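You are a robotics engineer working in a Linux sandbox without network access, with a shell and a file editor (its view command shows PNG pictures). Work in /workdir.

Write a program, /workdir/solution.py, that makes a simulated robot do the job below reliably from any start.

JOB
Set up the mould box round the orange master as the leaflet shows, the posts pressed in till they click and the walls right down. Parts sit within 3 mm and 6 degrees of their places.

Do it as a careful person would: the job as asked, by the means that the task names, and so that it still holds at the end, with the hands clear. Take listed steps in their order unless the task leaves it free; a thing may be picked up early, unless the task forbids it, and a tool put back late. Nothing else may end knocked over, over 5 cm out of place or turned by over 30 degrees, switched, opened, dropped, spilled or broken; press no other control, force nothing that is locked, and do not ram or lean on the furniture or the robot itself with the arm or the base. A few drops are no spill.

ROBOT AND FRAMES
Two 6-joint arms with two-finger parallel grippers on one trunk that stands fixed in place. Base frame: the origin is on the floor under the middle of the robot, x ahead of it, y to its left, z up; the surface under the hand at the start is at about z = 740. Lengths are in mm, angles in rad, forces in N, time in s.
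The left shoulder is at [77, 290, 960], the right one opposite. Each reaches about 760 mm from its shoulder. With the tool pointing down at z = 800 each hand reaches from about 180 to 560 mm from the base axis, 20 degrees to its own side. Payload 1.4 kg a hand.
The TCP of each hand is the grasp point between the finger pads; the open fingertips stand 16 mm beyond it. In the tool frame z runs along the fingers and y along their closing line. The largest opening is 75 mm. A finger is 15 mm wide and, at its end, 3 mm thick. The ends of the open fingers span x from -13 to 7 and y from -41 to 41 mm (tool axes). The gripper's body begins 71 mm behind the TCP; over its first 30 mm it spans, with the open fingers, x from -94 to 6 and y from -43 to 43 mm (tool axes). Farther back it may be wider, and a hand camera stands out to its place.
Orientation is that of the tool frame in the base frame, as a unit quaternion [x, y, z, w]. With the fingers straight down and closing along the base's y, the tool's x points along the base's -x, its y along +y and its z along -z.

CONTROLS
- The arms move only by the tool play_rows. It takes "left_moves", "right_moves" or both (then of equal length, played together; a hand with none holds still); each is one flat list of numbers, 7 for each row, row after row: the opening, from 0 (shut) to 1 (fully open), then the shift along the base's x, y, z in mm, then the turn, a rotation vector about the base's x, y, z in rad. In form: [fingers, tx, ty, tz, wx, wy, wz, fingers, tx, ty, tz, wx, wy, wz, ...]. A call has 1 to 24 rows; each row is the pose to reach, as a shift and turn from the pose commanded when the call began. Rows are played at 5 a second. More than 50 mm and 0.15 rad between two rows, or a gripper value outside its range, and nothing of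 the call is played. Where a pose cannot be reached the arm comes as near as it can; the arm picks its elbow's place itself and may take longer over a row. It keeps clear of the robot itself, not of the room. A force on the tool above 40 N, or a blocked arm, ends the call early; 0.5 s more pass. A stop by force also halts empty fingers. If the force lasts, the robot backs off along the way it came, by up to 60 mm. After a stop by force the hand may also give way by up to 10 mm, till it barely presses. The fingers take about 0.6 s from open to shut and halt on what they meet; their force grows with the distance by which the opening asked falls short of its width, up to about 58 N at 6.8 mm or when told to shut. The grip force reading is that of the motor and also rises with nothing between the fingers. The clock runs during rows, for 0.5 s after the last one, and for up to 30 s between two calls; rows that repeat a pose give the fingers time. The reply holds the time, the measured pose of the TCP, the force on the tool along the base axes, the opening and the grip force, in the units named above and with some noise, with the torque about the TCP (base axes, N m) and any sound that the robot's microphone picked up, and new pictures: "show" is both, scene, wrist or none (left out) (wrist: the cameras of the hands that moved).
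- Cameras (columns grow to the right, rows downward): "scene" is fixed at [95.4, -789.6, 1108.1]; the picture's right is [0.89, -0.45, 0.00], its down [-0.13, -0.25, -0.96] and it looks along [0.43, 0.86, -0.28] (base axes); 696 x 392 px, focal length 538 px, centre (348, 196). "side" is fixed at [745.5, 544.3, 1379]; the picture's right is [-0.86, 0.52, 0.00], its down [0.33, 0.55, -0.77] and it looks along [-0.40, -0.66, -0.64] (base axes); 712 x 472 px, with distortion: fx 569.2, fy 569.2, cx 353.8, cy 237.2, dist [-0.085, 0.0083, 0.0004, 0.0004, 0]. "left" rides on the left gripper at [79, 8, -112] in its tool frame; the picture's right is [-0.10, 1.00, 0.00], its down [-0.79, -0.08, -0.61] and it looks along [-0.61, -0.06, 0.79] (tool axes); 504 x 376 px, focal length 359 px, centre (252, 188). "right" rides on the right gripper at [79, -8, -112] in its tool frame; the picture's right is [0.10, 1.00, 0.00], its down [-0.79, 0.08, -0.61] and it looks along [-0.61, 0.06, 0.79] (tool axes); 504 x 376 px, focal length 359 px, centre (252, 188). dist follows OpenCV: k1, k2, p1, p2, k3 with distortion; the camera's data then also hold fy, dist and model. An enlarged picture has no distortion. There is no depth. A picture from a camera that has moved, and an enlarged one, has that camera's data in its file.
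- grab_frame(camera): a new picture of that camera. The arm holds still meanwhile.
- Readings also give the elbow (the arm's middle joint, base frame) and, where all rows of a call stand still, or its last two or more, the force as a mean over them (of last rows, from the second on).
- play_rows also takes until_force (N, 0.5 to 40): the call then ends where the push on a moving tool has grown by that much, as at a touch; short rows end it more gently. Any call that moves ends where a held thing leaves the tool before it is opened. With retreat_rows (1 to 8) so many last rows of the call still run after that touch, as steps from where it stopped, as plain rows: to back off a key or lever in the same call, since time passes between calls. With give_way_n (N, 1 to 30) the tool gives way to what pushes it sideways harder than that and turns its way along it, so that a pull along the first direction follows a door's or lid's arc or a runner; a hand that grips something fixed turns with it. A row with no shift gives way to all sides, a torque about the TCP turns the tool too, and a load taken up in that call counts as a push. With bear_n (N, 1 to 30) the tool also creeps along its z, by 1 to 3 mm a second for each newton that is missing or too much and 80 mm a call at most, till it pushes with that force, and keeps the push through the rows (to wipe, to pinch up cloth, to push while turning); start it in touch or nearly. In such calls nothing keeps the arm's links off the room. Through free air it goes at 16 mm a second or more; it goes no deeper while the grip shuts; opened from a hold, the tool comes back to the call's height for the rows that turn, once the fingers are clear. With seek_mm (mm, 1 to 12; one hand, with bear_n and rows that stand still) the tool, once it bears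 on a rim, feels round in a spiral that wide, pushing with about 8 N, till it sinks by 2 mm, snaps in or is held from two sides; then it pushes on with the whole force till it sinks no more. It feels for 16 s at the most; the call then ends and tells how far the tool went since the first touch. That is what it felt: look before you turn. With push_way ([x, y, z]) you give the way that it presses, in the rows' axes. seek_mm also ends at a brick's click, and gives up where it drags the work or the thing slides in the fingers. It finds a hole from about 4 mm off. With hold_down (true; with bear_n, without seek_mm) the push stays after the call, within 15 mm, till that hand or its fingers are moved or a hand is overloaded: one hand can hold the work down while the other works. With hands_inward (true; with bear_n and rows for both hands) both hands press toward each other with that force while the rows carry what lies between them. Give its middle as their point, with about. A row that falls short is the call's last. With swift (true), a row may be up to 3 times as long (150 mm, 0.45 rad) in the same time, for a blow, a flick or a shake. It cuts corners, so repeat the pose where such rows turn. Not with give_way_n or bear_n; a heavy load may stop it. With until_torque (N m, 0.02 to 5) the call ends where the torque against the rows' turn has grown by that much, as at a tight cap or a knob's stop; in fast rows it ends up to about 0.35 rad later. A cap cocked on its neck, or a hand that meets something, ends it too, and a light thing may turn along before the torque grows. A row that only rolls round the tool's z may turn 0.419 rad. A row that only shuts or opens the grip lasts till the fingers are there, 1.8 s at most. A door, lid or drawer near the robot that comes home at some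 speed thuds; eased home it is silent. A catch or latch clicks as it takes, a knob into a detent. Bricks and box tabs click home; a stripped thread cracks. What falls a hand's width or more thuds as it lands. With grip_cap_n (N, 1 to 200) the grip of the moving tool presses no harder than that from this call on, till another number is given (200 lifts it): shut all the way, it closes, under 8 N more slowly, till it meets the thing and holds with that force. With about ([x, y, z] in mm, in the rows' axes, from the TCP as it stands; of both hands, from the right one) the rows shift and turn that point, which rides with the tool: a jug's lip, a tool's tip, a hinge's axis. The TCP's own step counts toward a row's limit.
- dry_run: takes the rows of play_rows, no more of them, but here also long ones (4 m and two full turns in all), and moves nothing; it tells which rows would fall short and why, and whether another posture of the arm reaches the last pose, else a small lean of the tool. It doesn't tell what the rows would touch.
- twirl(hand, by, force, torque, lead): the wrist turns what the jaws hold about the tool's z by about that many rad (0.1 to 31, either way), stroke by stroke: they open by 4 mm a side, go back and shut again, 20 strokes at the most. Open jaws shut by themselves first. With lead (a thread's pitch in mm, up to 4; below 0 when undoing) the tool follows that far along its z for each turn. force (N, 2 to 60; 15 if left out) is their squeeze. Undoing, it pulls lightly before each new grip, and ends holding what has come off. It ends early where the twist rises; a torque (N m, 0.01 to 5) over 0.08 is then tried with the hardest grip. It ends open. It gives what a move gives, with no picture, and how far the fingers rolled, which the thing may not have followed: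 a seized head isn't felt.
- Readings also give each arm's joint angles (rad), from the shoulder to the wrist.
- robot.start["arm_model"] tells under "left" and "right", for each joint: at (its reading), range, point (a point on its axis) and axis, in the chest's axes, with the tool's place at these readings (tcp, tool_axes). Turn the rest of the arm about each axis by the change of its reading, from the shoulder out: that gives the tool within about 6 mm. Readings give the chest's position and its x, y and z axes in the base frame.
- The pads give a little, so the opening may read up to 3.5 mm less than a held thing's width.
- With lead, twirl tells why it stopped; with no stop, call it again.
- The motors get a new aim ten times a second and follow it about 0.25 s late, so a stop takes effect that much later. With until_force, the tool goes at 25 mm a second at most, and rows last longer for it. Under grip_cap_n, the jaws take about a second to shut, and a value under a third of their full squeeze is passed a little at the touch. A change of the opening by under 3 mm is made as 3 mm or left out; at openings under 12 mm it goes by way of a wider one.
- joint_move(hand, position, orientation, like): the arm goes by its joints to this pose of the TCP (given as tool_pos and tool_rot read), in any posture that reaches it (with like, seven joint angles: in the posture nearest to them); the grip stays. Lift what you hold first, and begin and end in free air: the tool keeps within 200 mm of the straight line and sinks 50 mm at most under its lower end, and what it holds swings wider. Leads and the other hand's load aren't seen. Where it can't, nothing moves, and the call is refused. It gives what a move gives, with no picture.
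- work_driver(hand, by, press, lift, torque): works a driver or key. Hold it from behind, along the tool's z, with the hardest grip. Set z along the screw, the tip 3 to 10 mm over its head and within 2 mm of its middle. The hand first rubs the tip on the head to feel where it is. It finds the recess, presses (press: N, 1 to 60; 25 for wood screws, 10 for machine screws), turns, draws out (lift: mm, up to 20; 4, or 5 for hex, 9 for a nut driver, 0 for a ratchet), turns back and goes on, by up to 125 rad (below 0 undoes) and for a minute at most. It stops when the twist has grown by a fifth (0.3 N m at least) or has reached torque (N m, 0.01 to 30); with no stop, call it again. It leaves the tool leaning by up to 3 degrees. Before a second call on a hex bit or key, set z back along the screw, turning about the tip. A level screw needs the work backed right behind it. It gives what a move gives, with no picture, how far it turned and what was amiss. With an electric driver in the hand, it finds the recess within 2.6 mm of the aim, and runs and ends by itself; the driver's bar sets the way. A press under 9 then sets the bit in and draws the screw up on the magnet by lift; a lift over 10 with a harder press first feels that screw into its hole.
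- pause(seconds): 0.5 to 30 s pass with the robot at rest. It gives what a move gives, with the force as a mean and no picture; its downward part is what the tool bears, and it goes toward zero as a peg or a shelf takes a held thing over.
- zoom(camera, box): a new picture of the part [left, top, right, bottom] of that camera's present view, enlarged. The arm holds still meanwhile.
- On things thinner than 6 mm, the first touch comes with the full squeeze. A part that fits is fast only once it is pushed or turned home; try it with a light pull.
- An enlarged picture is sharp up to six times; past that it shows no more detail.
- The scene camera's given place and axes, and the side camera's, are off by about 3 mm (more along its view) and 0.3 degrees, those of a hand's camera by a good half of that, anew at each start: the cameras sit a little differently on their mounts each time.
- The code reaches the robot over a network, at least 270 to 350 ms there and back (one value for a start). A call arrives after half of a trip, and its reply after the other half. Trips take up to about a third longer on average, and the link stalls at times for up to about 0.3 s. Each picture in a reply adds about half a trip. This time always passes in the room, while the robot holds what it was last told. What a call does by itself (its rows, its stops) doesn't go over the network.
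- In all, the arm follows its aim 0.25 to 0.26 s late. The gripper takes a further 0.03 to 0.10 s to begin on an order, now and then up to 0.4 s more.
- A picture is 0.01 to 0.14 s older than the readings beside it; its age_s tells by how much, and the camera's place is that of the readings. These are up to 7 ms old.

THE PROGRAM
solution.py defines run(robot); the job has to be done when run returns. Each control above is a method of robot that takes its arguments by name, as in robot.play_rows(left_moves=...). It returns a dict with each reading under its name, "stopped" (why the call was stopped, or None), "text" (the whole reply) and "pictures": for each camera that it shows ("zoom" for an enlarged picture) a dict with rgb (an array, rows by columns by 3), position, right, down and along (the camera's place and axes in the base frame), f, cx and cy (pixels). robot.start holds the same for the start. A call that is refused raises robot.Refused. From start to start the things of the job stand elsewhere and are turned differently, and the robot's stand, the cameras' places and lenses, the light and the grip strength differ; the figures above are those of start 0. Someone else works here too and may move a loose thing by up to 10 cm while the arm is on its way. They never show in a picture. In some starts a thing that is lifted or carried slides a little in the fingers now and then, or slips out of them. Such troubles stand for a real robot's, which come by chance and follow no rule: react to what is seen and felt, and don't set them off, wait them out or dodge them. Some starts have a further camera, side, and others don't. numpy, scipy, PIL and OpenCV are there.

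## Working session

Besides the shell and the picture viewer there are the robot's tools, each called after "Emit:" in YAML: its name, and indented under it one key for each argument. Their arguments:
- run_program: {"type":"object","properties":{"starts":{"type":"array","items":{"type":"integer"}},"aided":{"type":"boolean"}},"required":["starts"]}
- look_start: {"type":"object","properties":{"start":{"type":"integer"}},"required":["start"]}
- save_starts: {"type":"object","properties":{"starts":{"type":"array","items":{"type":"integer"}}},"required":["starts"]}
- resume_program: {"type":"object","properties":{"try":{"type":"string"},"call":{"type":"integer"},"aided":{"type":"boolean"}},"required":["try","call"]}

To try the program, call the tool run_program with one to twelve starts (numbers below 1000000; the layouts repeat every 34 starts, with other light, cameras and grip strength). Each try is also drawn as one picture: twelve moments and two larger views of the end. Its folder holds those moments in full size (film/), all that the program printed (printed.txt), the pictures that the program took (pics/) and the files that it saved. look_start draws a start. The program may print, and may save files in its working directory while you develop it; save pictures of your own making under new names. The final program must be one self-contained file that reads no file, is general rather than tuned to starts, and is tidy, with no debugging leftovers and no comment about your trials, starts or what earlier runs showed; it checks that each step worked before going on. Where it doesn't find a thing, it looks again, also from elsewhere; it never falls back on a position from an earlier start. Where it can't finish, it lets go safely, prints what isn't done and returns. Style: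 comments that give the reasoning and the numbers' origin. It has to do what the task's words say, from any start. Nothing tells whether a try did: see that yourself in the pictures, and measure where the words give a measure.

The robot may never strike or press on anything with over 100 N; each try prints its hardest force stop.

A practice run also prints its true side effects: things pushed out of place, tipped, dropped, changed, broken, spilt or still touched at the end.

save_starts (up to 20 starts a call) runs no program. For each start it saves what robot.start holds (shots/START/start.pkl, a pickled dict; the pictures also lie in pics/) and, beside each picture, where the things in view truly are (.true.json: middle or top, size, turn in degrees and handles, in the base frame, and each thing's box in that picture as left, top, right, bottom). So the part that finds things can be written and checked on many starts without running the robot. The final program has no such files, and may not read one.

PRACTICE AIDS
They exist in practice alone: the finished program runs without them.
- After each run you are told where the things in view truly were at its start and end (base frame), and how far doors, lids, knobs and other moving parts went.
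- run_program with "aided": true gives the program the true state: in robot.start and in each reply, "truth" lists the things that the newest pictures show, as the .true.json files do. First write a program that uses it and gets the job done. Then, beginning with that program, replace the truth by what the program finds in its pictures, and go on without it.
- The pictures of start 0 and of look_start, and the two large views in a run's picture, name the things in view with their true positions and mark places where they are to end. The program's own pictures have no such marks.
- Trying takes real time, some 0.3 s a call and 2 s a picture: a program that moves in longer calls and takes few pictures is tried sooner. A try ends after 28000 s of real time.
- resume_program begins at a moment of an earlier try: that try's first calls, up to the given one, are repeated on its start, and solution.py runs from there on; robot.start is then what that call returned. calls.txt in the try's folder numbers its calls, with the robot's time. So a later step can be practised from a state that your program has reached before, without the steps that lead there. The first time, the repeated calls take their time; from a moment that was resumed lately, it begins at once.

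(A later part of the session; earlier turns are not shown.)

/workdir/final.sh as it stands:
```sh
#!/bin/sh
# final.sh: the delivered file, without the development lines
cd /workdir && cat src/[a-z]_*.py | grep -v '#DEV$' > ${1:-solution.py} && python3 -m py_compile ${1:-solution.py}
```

```bash
cd /workdir; rm -rf src_v9; cp -r src src_v9; ./final.sh; cp solution.py /tmp/final_v9.py; awk 'length>130' solution.py; grep -n "print(\|\.note\|DEV\|truth\|open(\|pickle" solution.py; python3 -m pyflakes solution.py 2>&1 | head; diff /tmp/final_v8.py solution.py | grep '^[<>]' | cut -c1-150 | sed -n 48,140p
```

```text
2676:        print("Stopped: %s." % trouble)
2680:    print("Not built in: %s." % ", ".join(left) if left else "The mould box is set up.")
python3.13: No module named pyflakes
>             cost = costs.min() / 2 + min(after, 4 * AWKWARD) + (far - min(room(way), 30)) / 10
>             yield Pull(cost, arm, part, tools[costs.argmin()], way)
> 
> 
<     def spy(self, arm, thing):
>     def spy(self, arm, thing, reach=22):
<             found = [Thing(thing.kind, T) for _, T in self.sighted(arm, arm.picture(), thing.kind, thing.middle, 22, [thing])]
>             found = [Thing(thing.kind, T) for _, T in self.sighted(arm, arm.picture(), thing.kind, thing.middle, reach, [thing])]
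<     def grasp(self, move):
<         """Goes to a part, makes sure that it still lies as planned, and grips it."""
<         arm, thing = move.arm, move.thing
>     def approach(self, move):
>         """Goes above a part and makes sure that it still lies as planned. Gives the move's tool pose, brought up to date."""
>         arm, thing, on_part = move.arm, move.thing, inv(move.thing.T) @ move.tool
<         shift, turn = gap(move.tool, thing.T @ move.grip)
>         shift, turn = gap(move.tool, thing.T @ on_part)
<         # The fingers come down along the faces that they are to grip.
<         across = thing.T[:3, :3] @ move.across
<         arm.opening = move.opening
<         self.come_down(arm, shifted(thing.T @ move.grip, 30 * unit(UP - across * across[2])))
>         return thing.T @ on_part
> 
>     def grasp(self, move):
>         """Goes to a part and grips it; the fingers come down along the faces that they are to grip."""
>         tool = self.approach(move)
>         across = move.thing.T[:3, :3] @ move.across
>         move.arm.opening = move.opening
>         self.come_down(move.arm, shifted(tool, 30 * unit(UP - across * across[2])))
>     def draw(self, pull):
>         """Draws a part over the table with the shut fingertips, and looks where it has got to."""
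>         arm, thing = pull.arm, pull.thing
>         thing.failures += 1
>         tool = self.approach(pull)
>         arm.opening = 0.0
>         self.come_down(arm, shifted(tool, 30 * UP))
>         self.land(arm, shifted(tool, 6 * UP))
>         # Of 6 N, the joints' friction leaves about 4 on the way: mostly enough to take the part along.
>         for goal in (tool, shifted(tool, pull.way)):
>             arm.straight(goal, 6, arm.leaning(apply(arm.tool, [0, 0, 16]), 6))
>         # They may also have slid over it; so it is sought round the middle of the way, and a next pull is made otherwise.
>         thing.T = shifted(thing.T, pull.way / 2)
>         arm.shunned += [tool] * 3
>         arm.relax()
>         arm.clear_of(self.height())
>         arm.opening = 75.0
>         self.face(arm, arm.tool, apply(thing.T, thing.kind.corners), 0.9)
>         self.spy(arm, thing, 35)
> 
<         raise Moved("no way was found to move a %s" % kind.name)
>         # What stands in a holder would take the holder along, and a round part would tip or roll.
>         loose = [thing for thing in parts if (thing.astray or thing.middle[2] < TABLE + 15) and thing.failures < 4]
>         ways = [pull for thing in loose if not kind.round for pull in pulls(self.arms, self.things, thing)]
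>         if not ways:
>             raise Moved("no way was found to move a %s" % kind.name)
>         return min(ways, key=lambda pull: pull.cost)
<                     self.make(self.plan(self.todo()))
>                     move = self.plan(self.todo())
>                     (self.draw if isinstance(move, Pull) else self.make)(move)
```

Emit:
run_program:
  starts: [400,401,402,403,404,405,406,407,408,409,410,411]

```text
start 400: the program ran to its end; ended at 1505 s after 813 calls; force stops 0; side effects: none; picture: runs/042_start400/film.png
truly, at the start (base frame, mm): mould base plate middle [377.0, -10.0, 752.0], turned -177.0 degrees; fluted master model middle [513.0, 381.0, 756.0], turned -101.0 degrees; long white wall middle [427.0, -176.0, 774.0], turned -92.0 degrees; notched blue wall middle [475.0, -177.0, 774.0], turned -92.0 degrees; long white wall middle [523.0, -179.0, 774.0], turned -92.0 degrees; notched blue wall middle [571.0, -180.0, 774.0], turned -92.0 degrees; yellow bridge bar middle [550.0, 53.0, 749.0], turned 104.0 degrees; red pouring funnel middle [643.0, 83.0, 763.0], turned -118.0 degrees; slotted corner post middle [349.0, 256.0, 750.0], turned 81.0 degrees; slotted corner post middle [326.0, 97.0, 750.0], turned -51.0 degrees; slotted corner post middle [464.0, 298.0, 750.0], turned 158.0 degrees; slotted corner post middle [462.0, 200.0, 783.0], turned -96.0 degrees; post holder middle [439.0, 229.0, 750.0], turned -96.0 degrees; wall holder middle [499.0, -178.0, 750.0], turned -92.0 degrees; small orange stud middle [441.0, -378.0, 760.0], turned -90.0 degrees; funnel holder middle [566.0, 255.0, 752.0], turned -90.0 degrees
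truly, at the end (base frame, mm): mould base plate middle [377.0, -10.0, 752.0], turned -177.0 degrees; fluted master model middle [377.0, -10.0, 772.0], turned -98.0 degrees; long white wall middle [378.0, -53.0, 782.0], turned -177.0 degrees; notched blue wall middle [322.0, -13.0, 782.0], turned -87.0 degrees; long white wall middle [375.0, 31.0, 782.0], turned -177.0 degrees; notched blue wall middle [432.0, -7.0, 782.0], turned -87.0 degrees; yellow bridge bar middle [376.0, -10.0, 805.0], turned -177.0 degrees; red pouring funnel middle [377.0, -10.0, 822.0], turned -102.0 degrees; slotted corner post middle [434.0, -50.0, 780.0], turned -177.0 degrees; slotted corner post middle [320.0, 29.0, 780.0], turned -87.0 degrees; slotted corner post middle [324.0, -55.0, 780.0], turned -87.0 degrees; slotted corner post middle [430.0, 34.0, 780.0], turned 93.0 degrees; small orange stud middle [441.0, -462.0, 760.0], turned -90.0 degrees; large teal stud middle [441.0, -420.0, 760.0], turned -90.0 degrees; small orange stud middle [441.0, -378.0, 760.0], turned -90.0 degrees; stud holder middle [462.0, -420.0, 749.0], turned -90.0 degrees
The mould box is set up.

start 401: the program ran to its end; ended at 1343 s after 749 calls; force stops 0; side effects: none; picture: runs/042_start401/film.png
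truly, at the start (base frame, mm): mould base plate middle [464.0, -45.0, 752.0], turned -41.0 degrees; fluted master model middle [692.0, 201.0, 756.0], turned 145.0 degrees; long white wall middle [425.0, -247.0, 774.0], turned -111.0 degrees; notched blue wall middle [470.0, -264.0, 774.0], turned -111.0 degrees; long white wall middle [515.0, -281.0, 774.0], turned -111.0 degrees; notched blue wall middle [560.0, -298.0, 774.0], turned -111.0 degrees; yellow bridge bar middle [653.0, -139.0, 749.0], turned -73.0 degrees; red pouring funnel middle [633.0, 41.0, 763.0], turned -9.0 degrees; slotted corner post middle [402.0, 169.0, 750.0], turned 53.0 degrees; slotted corner post middle [415.0, 99.0, 750.0], turned 146.0 degrees; slotted corner post middle [524.0, 254.0, 750.0], turned 17.0 degrees; slotted corner post middle [528.0, 114.0, 783.0], turned -90.0 degrees; wall holder middle [493.0, -273.0, 750.0], turned -111.0 degrees; small orange stud middle [491.0, -428.0, 760.0], turned -90.0 degrees; small orange stud middle [533.0, -428.0, 760.0], turned -90.0 degrees; teal t-shirt middle [421.0, 689.0, 766.0], its own corners (two of the hem, then the upper outer ends) [[439.0, 681.0, 741.0], [405.0, 740.0, 741.0], [383.0, 776.0, 745.0], [487.0, 616.0, 741.0]], the middle of its top edge [421.0, 804.0, 741.0], 24% lying open
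truly, at the end (base frame, mm): mould base plate middle [464.0, -45.0, 752.0], turned -41.0 degrees; fluted master model middle [464.0, -44.0, 772.0], turned 74.0 degrees; long white wall middle [491.0, -13.0, 782.0], turned -41.0 degrees; notched blue wall middle [423.0, -9.0, 782.0], turned -131.0 degrees; long white wall middle [437.0, -77.0, 782.0], turned 139.0 degrees; notched blue wall middle [505.0, -82.0, 782.0], turned -131.0 degrees; yellow bridge bar middle [463.0, -45.0, 805.0], turned 139.0 degrees; red pouring funnel middle [463.0, -45.0, 822.0], turned -20.0 degrees; slotted corner post middle [478.0, -113.0, 780.0], turned -131.0 degrees; slotted corner post middle [395.0, -41.0, 780.0], turned 139.0 degrees; slotted corner post middle [450.0, 23.0, 780.0], turned -131.0 degrees; slotted corner post middle [533.0, -50.0, 780.0], turned -132.0 degrees; small orange stud middle [491.0, -428.0, 760.0], turned -90.0 degrees; large teal stud middle [491.0, -470.0, 760.0], turned -90.0 degrees; small orange stud middle [491.0, -512.0, 760.0], turned -90.0 degrees; stud holder middle [512.0, -470.0, 749.0], turned -90.0 degrees
The mould box is set up.

start 402: the program ran to its end; ended at 1414 s after 775 calls; force stops 0; side effects: none; picture: runs/042_start402/film.png
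truly, at the start (base frame, mm): mould base plate middle [427.0, 101.0, 752.0], turned -81.0 degrees; fluted master model middle [704.0, 342.0, 756.0], turned -66.0 degrees; long white wall middle [427.0, -92.0, 774.0], turned -93.0 degrees; notched blue wall middle [475.0, -94.0, 774.0], turned -93.0 degrees; long white wall middle [523.0, -97.0, 774.0], turned -93.0 degrees; notched blue wall middle [571.0, -99.0, 774.0], turned -93.0 degrees; yellow bridge bar middle [582.0, 180.0, 749.0], turned -60.0 degrees; red pouring funnel middle [642.0, 61.0, 763.0], turned -140.0 degrees; slotted corner post middle [369.0, 387.0, 750.0], turned 50.0 degrees; slotted corner post middle [323.0, 278.0, 750.0], turned -163.0 degrees; slotted corner post middle [462.0, 373.0, 783.0], turned -68.0 degrees; slotted corner post middle [482.0, 324.0, 783.0], turned -68.0 degrees; post holder middle [448.0, 339.0, 750.0], turned -68.0 degrees; wall holder middle [499.0, -95.0, 750.0], turned -93.0 degrees; funnel holder middle [566.0, 355.0, 752.0], turned -90.0 degrees; small orange stud middle [441.0, -278.0, 760.0], turned -90.0 degrees
truly, at the end (base frame, mm): mould base plate middle [427.0, 101.0, 752.0], turned -81.0 degrees; fluted master model middle [426.0, 101.0, 772.0], turned -102.0 degrees; long white wall middle [468.0, 108.0, 782.0], turned -81.0 degrees; notched blue wall middle [434.0, 46.0, 782.0], turned -171.0 degrees; long white wall middle [385.0, 94.0, 782.0], turned -81.0 degrees; notched blue wall middle [418.0, 155.0, 782.0], turned -171.0 degrees; yellow bridge bar middle [426.0, 101.0, 805.0], turned -81.0 degrees; red pouring funnel middle [425.0, 102.0, 822.0], turned 154.0 degrees; slotted corner post middle [377.0, 149.0, 780.0], turned 98.0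 degrees; slotted corner post middle [460.0, 162.0, 780.0], turned -171.0 degrees; slotted corner post middle [393.0, 40.0, 780.0], turned -81.0 degrees; slotted corner post middle [477.0, 53.0, 780.0], turned -171.0 degrees; small orange stud middle [441.0, -362.0, 760.0], turned -90.0 degrees; large teal stud middle [441.0, -320.0, 760.0], turned -90.0 degrees; post holder middle [448.0, 338.0, 750.0], turned -68.0 degrees; large teal stud middle [483.0, -362.0, 760.0], turned -90.0 degrees
The mould box is set up.

start 403: the program ran to its end; ended at 1371 s after 736 calls; force stops 0; side effects: none; picture: runs/042_start403/film.png
truly, at the start (base frame, mm): mould base plate middle [433.0, -61.0, 752.0], turned -15.0 degrees; fluted master model middle [587.0, 10.0, 756.0], turned -53.0 degrees; long white wall middle [455.0, -305.0, 774.0], turned -61.0 degrees; notched blue wall middle [497.0, -282.0, 774.0], turned -61.0 degrees; long white wall middle [539.0, -258.0, 774.0], turned -61.0 degrees; notched blue wall middle [581.0, -235.0, 774.0], turned -61.0 degrees; yellow bridge bar middle [668.0, 156.0, 749.0], turned -90.0 degrees; red pouring funnel middle [628.0, -121.0, 763.0], turned 6.0 degrees; slotted corner post middle [360.0, 190.0, 750.0], turned 81.0 degrees; slotted corner post middle [382.0, 97.0, 750.0], turned 83.0 degrees; slotted corner post middle [443.0, 262.0, 750.0], turned -139.0 degrees; slotted corner post middle [489.0, 111.0, 783.0], turned -93.0 degrees; post holder middle [464.0, 138.0, 750.0], turned -93.0 degrees; large teal stud middle [441.0, -470.0, 760.0], turned -90.0 degrees; small orange stud middle [441.0, -512.0, 760.0], turned -90.0 degrees; small orange stud middle [441.0, -428.0, 760.0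], turned -90.0 degrees
truly, at the end (base frame, mm): mould base plate middle [433.0, -61.0, 752.0], turned -15.0 degrees; fluted master model middle [432.0, -61.0, 772.0], turned -98.0 degrees; long white wall middle [421.0, -101.0, 782.0], turned -15.0 degrees; notched blue wall middle [379.0, -47.0, 782.0], turned 75.0 degrees; long white wall middle [443.0, -21.0, 782.0], turned -15.0 degrees; notched blue wall middle [486.0, -76.0, 782.0], turned 75.0 degrees; yellow bridge bar middle [432.0, -62.0, 805.0], turned -15.0 degrees; red pouring funnel middle [432.0, -62.0, 822.0], turned -38.0 degrees; slotted corner post middle [369.0, -87.0, 780.0], turned 165.0 degrees; slotted corner post middle [475.0, -116.0, 780.0], turned -105.0 degrees; slotted corner post middle [390.0, -6.0, 780.0], turned 165.0 degrees; slotted corner post middle [497.0, -35.0, 780.0], turned -105.0 degrees; small orange stud middle [441.0, -428.0, 760.0], turned -90.0 degrees; large teal stud middle [441.0, -470.0, 760.0], turned -90.0 degrees; small orange stud middle [441.0, -512.0, 760.0], turned -90.0 degrees; stud holder middle [462.0, -470.0, 749.0], turned -90.0 degrees
The mould box is set up.

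start 404: the program ran to its end; ended at 1307 s after 724 calls; force stops 0; side effects: none; picture: runs/042_start404/film.png
truly, at the start (base frame, mm): mould base plate middle [466.0, 34.0, 752.0], turned -7.0 degrees; fluted master model middle [603.0, 137.0, 756.0], turned 164.0 degrees; long white wall middle [496.0, -201.0, 774.0], turned -63.0 degrees; notched blue wall middle [539.0, -180.0, 774.0], turned -63.0 degrees; long white wall middle [582.0, -158.0, 774.0], turned -63.0 degrees; notched blue wall middle [625.0, -136.0, 774.0], turned -63.0 degrees; yellow bridge bar middle [700.0, 199.0, 749.0], turned 88.0 degrees; red pouring funnel middle [604.0, -28.0, 763.0], turned 82.0 degrees; slotted corner post middle [392.0, 281.0, 750.0], turned -71.0 degrees; slotted corner post middle [422.0, 235.0, 750.0], turned 75.0 degrees; slotted corner post middle [501.0, 345.0, 750.0], turned 95.0 degrees; slotted corner post middle [528.0, 214.0, 783.0], turned -90.0 degrees; small orange stud middle [491.0, -412.0, 760.0], turned -90.0 degrees; large teal stud middle [491.0, -370.0, 760.0], turned -90.0 degrees; small orange stud middle [491.0, -328.0, 760.0], turned -90.0 degrees; stud holder middle [512.0, -370.0, 749.0], turned -90.0 degrees
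truly, at the end (base frame, mm): mould base plate middle [466.0, 34.0, 752.0], turned -7.0 degrees; fluted master model middle [466.0, 34.0, 772.0], turned 172.0 degrees; long white wall middle [461.0, -8.0, 782.0], turned -7.0 degrees; notched blue wall middle [411.0, 40.0, 782.0], turned 83.0 degrees; long white wall middle [471.0, 76.0, 782.0], turned -7.0 degrees; notched blue wall middle [521.0, 27.0, 782.0], turned 83.0 degrees; yellow bridge bar middle [465.0, 33.0, 805.0], turned 173.0 degrees; red pouring funnel middle [465.0, 33.0, 822.0], turned 45.0 degrees; slotted corner post middle [526.0, 69.0, 780.0], turned -97.0 degrees; slotted corner post middle [407.0, -1.0, 780.0], turned 173.0 degrees; slotted corner post middle [417.0, 82.0, 780.0], turned 83.0 degrees; slotted corner post middle [516.0, -14.0, 780.0], turned -98.0 degrees; small orange stud middle [491.0, -412.0, 760.0], turned -90.0 degrees; large teal stud middle [491.0, -370.0, 760.0], turned -90.0 degrees; small orange stud middle [491.0, -328.0, 760.0], turned -90.0 degrees; stud holder middle [512.0, -370.0, 749.0], turned -90.0 degrees
The mould box is set up.

start 405: the program ran to its end; ended at 1110 s after 647 calls; force stops 0; side effects: none; picture: runs/042_start405/film.png
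truly, at the start (base frame, mm): mould base plate middle [426.0, -47.0, 752.0], turned -176.0 degrees; fluted master model middle [643.0, 172.0, 756.0], turned -67.0 degrees; long white wall middle [406.0, -225.0, 774.0], turned -87.0 degrees; notched blue wall middle [454.0, -222.0, 774.0], turned -87.0 degrees; long white wall middle [502.0, -220.0, 774.0], turned -87.0 degrees; notched blue wall middle [550.0, -217.0, 774.0], turned -87.0 degrees; yellow bridge bar middle [613.0, -66.0, 749.0], turned 35.0 degrees; red pouring funnel middle [574.0, 86.0, 763.0], turned -126.0 degrees; slotted corner post middle [358.0, 134.0, 750.0], turned 48.0 degrees; slotted corner post middle [431.0, 107.0, 783.0], turned -96.0 degrees; slotted corner post middle [488.0, 153.0, 783.0], turned -96.0 degrees; slotted corner post middle [482.0, 101.0, 783.0], turned -96.0 degrees; wall holder middle [478.0, -221.0, 750.0], turned -87.0 degrees; small orange stud middle [441.0, -428.0, 760.0], turned -90.0 degrees; small orange stud middle [483.0, -428.0, 760.0], turned -90.0 degrees; large teal stud middle [441.0, -470.0, 760.0], turned -90.0 degrees
truly, at the end (base frame, mm): mould base plate middle [426.0, -47.0, 752.0], turned -176.0 degrees; fluted master model middle [426.0, -46.0, 772.0], turned -108.0 degrees; long white wall middle [429.0, -89.0, 782.0], turned -176.0 degrees; notched blue wall middle [371.0, -50.0, 782.0], turned -86.0 degrees; long white wall middle [423.0, -5.0, 782.0], turned -176.0 degrees; notched blue wall middle [481.0, -43.0, 782.0], turned -86.0 degrees; yellow bridge bar middle [425.0, -46.0, 805.0], turned 3.0 degrees; red pouring funnel middle [424.0, -46.0, 822.0], turned -93.0 degrees; slotted corner post middle [374.0, -92.0, 780.0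], turned 94.0 degrees; slotted corner post middle [478.0, -1.0, 780.0], turned -86.0 degrees; slotted corner post middle [369.0, -8.0, 780.0], turned 3.0 degrees; slotted corner post middle [484.0, -85.0, 780.0], turned -87.0 degrees; small orange stud middle [441.0, -428.0, 760.0], turned -90.0 degrees; large teal stud middle [441.0, -470.0, 760.0], turned -90.0 degrees; small orange stud middle [441.0, -512.0, 760.0], turned -90.0 degrees; stud holder middle [462.0, -470.0, 749.0], turned -90.0 degrees
The mould box is set up.

start 406: the program ran to its end; ended at 1200 s after 615 calls; force stops 0; side effects: none; picture: runs/042_start406/film.png
truly, at the start (base frame, mm): mould base plate middle [472.0, 73.0, 752.0], turned -7.0 degrees; fluted master model middle [533.0, 375.0, 756.0], turned -111.0 degrees; long white wall middle [445.0, -184.0, 774.0], turned -64.0 degrees; notched blue wall middle [488.0, -163.0, 774.0], turned -64.0 degrees; long white wall middle [532.0, -142.0, 774.0], turned -64.0 degrees; notched blue wall middle [575.0, -122.0, 774.0], turned -64.0 degrees; yellow bridge bar middle [682.0, 74.0, 749.0], turned -114.0 degrees; red pouring funnel middle [744.0, 330.0, 763.0], turned 121.0 degrees; slotted corner post middle [453.0, 240.0, 750.0], turned -79.0 degrees; slotted corner post middle [537.0, 214.0, 783.0], turned -72.0 degrees; slotted corner post middle [570.0, 280.0, 783.0], turned -72.0 degrees; slotted corner post middle [586.0, 230.0, 783.0], turned -72.0 degrees; wall holder middle [510.0, -153.0, 750.0], turned -64.0 degrees; small orange stud middle [541.0, -328.0, 760.0], turned -90.0 degrees; large teal stud middle [541.0, -370.0, 760.0], turned -90.0 degrees; small orange stud middle [583.0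, -328.0, 760.0], turned -90.0 degrees
truly, at the end (base frame, mm): mould base plate middle [472.0, 73.0, 752.0], turned -7.0 degrees; fluted master model middle [472.0, 73.0, 772.0], turned -117.0 degrees; long white wall middle [476.0, 114.0, 782.0], turned -7.0 degrees; notched blue wall middle [526.0, 66.0, 782.0], turned -96.0 degrees; long white wall middle [466.0, 31.0, 782.0], turned -7.0 degrees; notched blue wall middle [417.0, 79.0, 782.0], turned 83.0 degrees; yellow bridge bar middle [471.0, 73.0, 805.0], turned 173.0 degrees; red pouring funnel middle [472.0, 73.0, 822.0], turned 114.0 degrees; slotted corner post middle [422.0, 121.0, 780.0], turned 84.0 degrees; slotted corner post middle [531.0, 108.0, 780.0], turned 173.0 degrees; slotted corner post middle [521.0, 25.0, 780.0], turned -99.0 degrees; slotted corner post middle [412.0, 37.0, 780.0], turned -97.0 degrees; small orange stud middle [541.0, -412.0, 760.0], turned -90.0 degrees; large teal stud middle [541.0, -370.0, 760.0], turned -90.0 degrees; small orange stud middle [541.0, -328.0, 760.0], turned -90.0 degrees; stud holder middle [562.0, -370.0, 749.0], turned -90.0 degrees
The mould box is set up.

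start 407: the program ran to its end; ended at 1399 s after 737 calls; force stops 0; side effects: none; picture: runs/042_start407/film.png
truly, at the start (base frame, mm): mould base plate middle [377.0, 20.0, 752.0], turned -170.0 degrees; fluted master model middle [584.0, -45.0, 756.0], turned -155.0 degrees; long white wall middle [409.0, -194.0, 774.0], turned -91.0 degrees; notched blue wall middle [457.0, -194.0, 774.0], turned -91.0 degrees; long white wall middle [505.0, -195.0, 774.0], turned -91.0 degrees; notched blue wall middle [553.0, -196.0, 774.0], turned -91.0 degrees; yellow bridge bar middle [662.0, -180.0, 749.0], turned 101.0 degrees; red pouring funnel middle [652.0, 93.0, 763.0], turned 130.0 degrees; slotted corner post middle [363.0, 283.0, 750.0], turned -109.0 degrees; slotted corner post middle [337.0, 244.0, 750.0], turned -73.0 degrees; slotted corner post middle [457.0, 334.0, 750.0], turned 123.0 degrees; slotted corner post middle [421.0, 159.0, 783.0], turned -106.0 degrees; post holder middle [404.0, 191.0, 750.0], turned -106.0 degrees; small orange stud middle [441.0, -462.0, 760.0], turned -90.0 degrees; large teal stud middle [441.0, -420.0, 760.0], turned -90.0 degrees; small orange stud middle [441.0, -378.0, 760.0], turned -90.0 degrees
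truly, at the end (base frame, mm): mould base plate middle [377.0, 19.0, 752.0], turned -170.0 degrees; fluted master model middle [377.0, 19.0, 772.0], turned -174.0 degrees; long white wall middle [384.0, -22.0, 782.0], turned -170.0 degrees; notched blue wall middle [322.0, 10.0, 782.0], turned -80.0 degrees; long white wall middle [369.0, 60.0, 782.0], turned -170.0 degrees; notched blue wall middle [431.0, 29.0, 782.0], turned -80.0 degrees; yellow bridge bar middle [376.0, 20.0, 805.0], turned 10.0 degrees; red pouring funnel middle [376.0, 21.0, 822.0], turned 156.0 degrees; slotted corner post middle [424.0, 70.0, 780.0], turned 100.0 degrees; slotted corner post middle [315.0, 51.0, 780.0], turned 100.0 degrees; slotted corner post middle [330.0, -31.0, 780.0], turned -80.0 degrees; slotted corner post middle [438.0, -12.0, 780.0], turned -80.0 degrees; large teal stud middle [441.0, -420.0, 760.0], turned -90.0 degrees; small orange stud middle [441.0, -462.0, 760.0], turned -90.0 degrees; small orange stud middle [441.0, -378.0, 760.0], turned -90.0 degrees; stud holder middle [462.0, -420.0, 749.0], turned -90.0 degrees
The mould box is set up.

start 408: the program ran to its end; ended at 1385 s after 756 calls; force stops 0; side effects: none; picture: runs/042_start408/film.png
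truly, at the start (base frame, mm): mould base plate middle [461.0, -51.0, 752.0], turned -92.0 degrees; fluted master model middle [327.0, -1.0, 756.0], turned 113.0 degrees; long white wall middle [392.0, -241.0, 774.0], turned -111.0 degrees; notched blue wall middle [437.0, -258.0, 774.0], turned -111.0 degrees; long white wall middle [482.0, -275.0, 774.0], turned -111.0 degrees; notched blue wall middle [527.0, -292.0, 774.0], turned -111.0 degrees; yellow bridge bar middle [613.0, -78.0, 749.0], turned -94.0 degrees; red pouring funnel middle [602.0, 69.0, 763.0], turned 129.0 degrees; slotted corner post middle [388.0, 218.0, 750.0], turned -18.0 degrees; slotted corner post middle [336.0, 132.0, 750.0], turned 48.0 degrees; slotted corner post middle [443.0, 153.0, 783.0], turned -100.0 degrees; slotted corner post middle [434.0, 101.0, 783.0], turned -100.0 degrees; post holder middle [413.0, 131.0, 750.0], turned -100.0 degrees; wall holder middle [459.0, -266.0, 750.0], turned -111.0 degrees; small orange stud middle [441.0, -428.0, 760.0], turned -90.0 degrees; funnel holder middle [566.0, 205.0, 752.0], turned -90.0 degrees
truly, at the end (base frame, mm): mould base plate middle [461.0, -51.0, 752.0], turned -92.0 degrees; fluted master model middle [462.0, -51.0, 772.0], turned 155.0 degrees; long white wall middle [419.0, -50.0, 782.0], turned -92.0 degrees; notched blue wall middle [463.0, 4.0, 782.0], turned 178.0 degrees; long white wall middle [503.0, -53.0, 782.0], turned -92.0 degrees; notched blue wall middle [458.0, -106.0, 782.0], turned 177.0 degrees; yellow bridge bar middle [460.0, -50.0, 805.0], turned -92.0 degrees; red pouring funnel middle [460.0, -51.0, 822.0], turned -113.0 degrees; slotted corner post middle [417.0, -104.0, 780.0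], turned 177.0 degrees; slotted corner post middle [421.0, 6.0, 780.0], turned 177.0 degrees; slotted corner post middle [501.0, -107.0, 780.0], turned -93.0 degrees; slotted corner post middle [505.0, 3.0, 780.0], turned -2.0 degrees; small orange stud middle [441.0, -428.0, 760.0], turned -90.0 degrees; large teal stud middle [441.0, -470.0, 760.0], turned -90.0 degrees; small orange stud middle [441.0, -512.0, 760.0], turned -90.0 degrees; stud holder middle [462.0, -470.0, 749.0], turned -90.0 degrees
The mould box is set up.

start 409: the program ran to its end; ended at 1649 s after 942 calls; force stops 0; side effects: none; picture: runs/042_start409/film.png
truly, at the start (base frame, mm): mould base plate middle [397.0, -4.0, 752.0], turned 161.0 degrees; fluted master model middle [564.0, 156.0, 756.0], turned 128.0 degrees; long white wall middle [448.0, -191.0, 774.0], turned -114.0 degrees; notched blue wall middle [492.0, -210.0, 774.0], turned -114.0 degrees; long white wall middle [536.0, -230.0, 774.0], turned -114.0 degrees; notched blue wall middle [580.0, -249.0, 774.0], turned -114.0 degrees; yellow bridge bar middle [585.0, -41.0, 749.0], turned -76.0 degrees; red pouring funnel middle [677.0, 235.0, 763.0], turned 45.0 degrees; slotted corner post middle [366.0, 222.0, 750.0], turned 125.0 degrees; slotted corner post middle [360.0, 163.0, 750.0], turned 147.0 degrees; slotted corner post middle [479.0, 270.0, 750.0], turned 139.0 degrees; slotted corner post middle [478.0, 164.0, 783.0], turned -90.0 degrees; wall holder middle [514.0, -220.0, 750.0], turned -114.0 degrees; small orange stud middle [441.0, -378.0, 760.0], turned -90.0 degrees; small orange stud middle [483.0, -378.0, 760.0], turned -90.0 degrees; large teal stud middle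 [441.0, -420.0, 760.0], turned -90.0 degrees
truly, at the end (base frame, mm): mould base plate middle [397.0, -4.0, 752.0], turned 161.0 degrees; fluted master model middle [397.0, -4.0, 772.0], turned 109.0 degrees; long white wall middle [383.0, -44.0, 782.0], turned 161.0 degrees; notched blue wall middle [345.0, 14.0, 782.0], turned -109.0 degrees; long white wall middle [411.0, 35.0, 782.0], turned 161.0 degrees; notched blue wall middle [449.0, -22.0, 782.0], turned -109.0 degrees; yellow bridge bar middle [397.0, -3.0, 805.0], turned -19.0 degrees; red pouring funnel middle [397.0, -3.0, 822.0], turned 26.0 degrees; slotted corner post middle [436.0, -62.0, 780.0], turned 161.0 degrees; slotted corner post middle [332.0, -26.0, 780.0], turned 161.0 degrees; slotted corner post middle [359.0, 53.0, 780.0], turned 71.0 degrees; slotted corner post middle [463.0, 18.0, 780.0], turned 71.0 degrees; large teal stud middle [441.0, -420.0, 760.0], turned -90.0 degrees; small orange stud middle [441.0, -462.0, 760.0], turned -90.0 degrees; small orange stud middle [441.0, -378.0, 760.0], turned -90.0 degrees; stud holder middle [462.0, -420.0, 749.0], turned -90.0 degrees
The mould box is set up.

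start 410: the program ran to its end; ended at 1205 s after 675 calls; force stops 0; side effects: none; picture: runs/042_start410/film.png
truly, at the start (base frame, mm): mould base plate middle [454.0, 16.0, 752.0], turned -99.0 degrees; fluted master model middle [481.0, 328.0, 756.0], turned 88.0 degrees; long white wall middle [473.0, -179.0, 774.0], turned -91.0 degrees; notched blue wall middle [521.0, -180.0, 774.0], turned -91.0 degrees; long white wall middle [569.0, -181.0, 774.0], turned -91.0 degrees; notched blue wall middle [617.0, -182.0, 774.0], turned -91.0 degrees; yellow bridge bar middle [634.0, 117.0, 749.0], turned -140.0 degrees; red pouring funnel middle [627.0, 333.0, 763.0], turned 173.0 degrees; slotted corner post middle [326.0, 202.0, 750.0], turned 104.0 degrees; slotted corner post middle [381.0, 168.0, 750.0], turned 88.0 degrees; slotted corner post middle [488.0, 230.0, 783.0], turned -90.0 degrees; slotted corner post middle [488.0, 178.0, 783.0], turned -90.0 degrees; small orange stud middle [441.0, -462.0, 760.0], turned -90.0 degrees; large teal stud middle [441.0, -420.0, 760.0], turned -90.0 degrees; small orange stud middle [441.0, -378.0, 760.0], turned -90.0 degrees; stud holder middle [462.0, -420.0, 749.0], turned -90.0 degrees
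truly, at the end (base frame, mm): mould base plate middle [454.0, 16.0, 752.0], turned -99.0 degrees; fluted master model middle [454.0, 16.0, 772.0], turned -12.0 degrees; long white wall middle [412.0, 22.0, 782.0], turned -99.0 degrees; notched blue wall middle [445.0, -39.0, 782.0], turned 171.0 degrees; long white wall middle [495.0, 9.0, 782.0], turned -99.0 degrees; notched blue wall middle [462.0, 70.0, 782.0], turned 171.0 degrees; yellow bridge bar middle [453.0, 15.0, 805.0], turned 81.0 degrees; red pouring funnel middle [452.0, 15.0, 822.0], turned 74.0 degrees; slotted corner post middle [421.0, 76.0, 780.0], turned 171.0 degrees; slotted corner post middle [404.0, -32.0, 780.0], turned 171.0 degrees; slotted corner post middle [487.0, -45.0, 780.0], turned -99.0 degrees; slotted corner post middle [504.0, 63.0, 780.0], turned 81.0 degrees; large teal stud middle [441.0, -420.0, 760.0], turned -90.0 degrees; small orange stud middle [441.0, -462.0, 760.0], turned -90.0 degrees; small orange stud middle [441.0, -378.0, 760.0], turned -90.0 degrees; stud holder middle [462.0, -420.0, 749.0], turned -90.0 degrees
The mould box is set up.

start 411: the program ran to its end; ended at 1327 s after 695 calls; force stops 0; side effects: none; picture: runs/042_start411/film.png
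truly, at the start (base frame, mm): mould base plate middle [402.0, 6.0, 752.0], turned -36.0 degrees; fluted master model middle [687.0, 232.0, 756.0], turned -91.0 degrees; long white wall middle [441.0, -177.0, 774.0], turned -92.0 degrees; notched blue wall middle [489.0, -179.0, 774.0], turned -92.0 degrees; long white wall middle [537.0, -180.0, 774.0], turned -92.0 degrees; notched blue wall middle [585.0, -181.0, 774.0], turned -92.0 degrees; yellow bridge bar middle [616.0, -12.0, 749.0], turned 9.0 degrees; red pouring funnel middle [481.0, 398.0, 763.0], turned 51.0 degrees; slotted corner post middle [393.0, 212.0, 750.0], turned 130.0 degrees; slotted corner post middle [373.0, 163.0, 750.0], turned -76.0 degrees; slotted corner post middle [490.0, 249.0, 783.0], turned -76.0 degrees; slotted corner post middle [502.0, 199.0, 783.0], turned -76.0 degrees; small orange stud middle [491.0, -462.0, 760.0], turned -90.0 degrees; large teal stud middle [491.0, -420.0, 760.0], turned -90.0 degrees; post holder middle [471.0, 218.0, 750.0], turned -76.0 degrees; small orange stud middle [491.0, -378.0, 760.0], turned -90.0 degrees
truly, at the end (base frame, mm): mould base plate middle [402.0, 6.0, 752.0], turned -36.0 degrees; fluted master model middle [401.0, 6.0, 772.0], turned -82.0 degrees; long white wall middle [426.0, 40.0, 782.0], turned -36.0 degrees; notched blue wall middle [357.0, 39.0, 782.0], turned -126.0 degrees; long white wall middle [377.0, -28.0, 782.0], turned -36.0 degrees; notched blue wall middle [446.0, -26.0, 782.0], turned -126.0 degrees; yellow bridge bar middle [401.0, 7.0, 805.0], turned -36.0 degrees; red pouring funnel middle [401.0, 8.0, 822.0], turned 39.0 degrees; slotted corner post middle [382.0, 73.0, 780.0], turned 54.0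 degrees; slotted corner post middle [332.0, 5.0, 780.0], turned 54.0 degrees; slotted corner post middle [471.0, 8.0, 780.0], turned 144.0 degrees; slotted corner post middle [421.0, -60.0, 780.0], turned 54.0 degrees; large teal stud middle [491.0, -420.0, 760.0], turned -90.0 degrees; small orange stud middle [491.0, -462.0, 760.0], turned -90.0 degrees; small orange stud middle [491.0, -378.0, 760.0], turned -90.0 degrees; stud holder middle [512.0, -420.0, 749.0], turned -90.0 degrees
The mould box is set up.
```

```bash
cd /workdir; ls runs/042_start402 runs/042_start402/film | head -30; grep -n "def bridge_shape" -A22 src/c_parts.py;  grep -n "def funnel_shape" -A16 src/c_parts.py; grep -n "^BRIDGE\|^FUNNEL\|^STEPS" -A2 src/c_parts.py; sed -n '/def line_up/,/for attempt/p' src/h_job.py
```

```text
runs/042_start402:
calls.txt
film
film.png
pics
printed.txt
solution.py

runs/042_start402/film:
00_0s.png
01_49s.png
02_88s.png
03_144s.png
04_215s.png
05_342s.png
06_471s.png
07_687s.png
08_802s.png
09_995s.png
10_1164s.png
11_1414s.png
94:def bridge_shape():
95-    """Origin on the ground between the feet; the bar spans z 9 to 18."""
96-    shape = Shape().solid(box_corners((-69, 69), (-13, 13), (9, 17.5)))
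97-    shape.loop(rectangle(68.8, 12.8, 17.7), 3.5, 1)
98-    for sign in (-1, 1):
99-        foot = [(58.1, 9), (61.1, 0), (69, 0), (69, 17.5)]
100-        shape.solid([[sign * x, y, z] for x, z in foot for y in (-13, 13)])
101-        shape.line([-58, sign * 13, 9], [58, sign * 13, 9], 4, 1)
102-        for z in (0, 9):            # the foot's lower edge, and its seam with the bar
103-            shape.line([sign * 69, -13, z], [sign * 69, 13, z], 3, 1)
104-        for (x0, z0), (x1, z1) in zip(foot, foot[1:]):
105-            for y in (-13, 13):
106-                shape.line([sign * x0, y, z0], [sign * x1, y, z1], 2.5, 0.7)
107-        shape.line([sign * 61.1, -13, 0], [sign * 61.1, 13, 0], 3, 1)
108-    shape.circle(7.5, 18, 12, 0.5)
109-    shape.circle(6.2, 16.7, 16)
110-    shape.circle(6.2, 9, 16)
111-    return shape
112-
113-
114-def funnel_shape():
115-    """Origin at the tip of the spout."""
116-    shape = Shape().solid(np.vstack([ring(24, 46, 32), ring(24, 35, 32), ring(10.4, 16.7, 32), ring(10.4, 15, 32)]))
114:def funnel_shape():
115-    """Origin at the tip of the spout."""
116-    shape = Shape().solid(np.vstack([ring(24, 46, 32), ring(24, 35, 32), ring(10.4, 16.7, 32), ring(10.4, 15, 32)]))
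117-    shape.solid(np.vstack([ring(5.75, 15), ring(5.75, 0)]))
118-    shape.circle(24, 46, 36)
119-    shape.circle(22.1, 46, 36, 0.7)
120-    shape.circle(24, 35, 30, 0.5)
121-    shape.circle(10.4, 15, 18, 0.7)
122-    shape.circle(5.6, 0.3, 14)
123-    shape.flank(24, 35, 24, 46, 3)
124-    shape.flank(10.4, 16.7, 24, 35, 6)
125-    shape.flank(5.75, 1, 5.75, 15, 4)
126-    return shape
127-
128-
129-def master_shape():
130-    shape = Shape().solid(np.vstack([ring(23.3, 1, 32), ring(23.3, 30, 32), ring(21.8, 32, 32)]))
266:BRIDGE = Kind("bridge", bridge_shape(), "yellow", 2, [(LEVEL, 0)], bridge_grips(), 4, 2)
267:FUNNEL = Kind("funnel", funnel_shape(), "red", 24, [(LEVEL, 0), (LEVEL, 9)], funnel_grips(), 15, 10.5)
268-POST_HOLDER = Kind("post holder", post_holder_shape(), "brown", 4, [(LEVEL, 0)])
269-WALL_HOLDER = Kind("wall holder", slab(58, 96, HOLDER_TOP), "brown", 2, [(LEVEL, 0)])
270:FUNNEL_HOLDER = Kind("funnel holder", funnel_holder_shape(), "brown", 4, [(LEVEL, 0)])
271-
272-# The leaflet's steps in their order, with the parts' places in the plate's axes.
273:STEPS = [(POST, [pose(None, [x, y, PLATE_TOP]) for x, y in SOCKETS]),
274-         (MASTER, [pose(None, [0, 0, PLATE_TOP])]),
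275-         (WHITE, [pose(None, [0, y, PLATE_TOP]) for y in (-42, 42)]),
    def line_up(self, arm, place):
        """Hovers where sinking by the shoulder alone will take the part's tip into its lead-in."""
        kind = arm.held.kind
        # A third of what the lead-ins take in, or less.
        limits = np.array([0.8, 0.8, 4, 1.5 * DEG, 1.5 * DEG, (20 if kind.round else 1.5 if kind is POST else 0.8) * DEG])

        def errors(q):
            height = self.offset(arm, place, q)[2] - kind.entry
            at_entry = self.offset(arm, place, arm.sunk(q, apply(arm.in_hand, kind.tip), height))
            at_entry[2] = height - HOVER
            return at_entry / limits

        for attempt in range(6):
```

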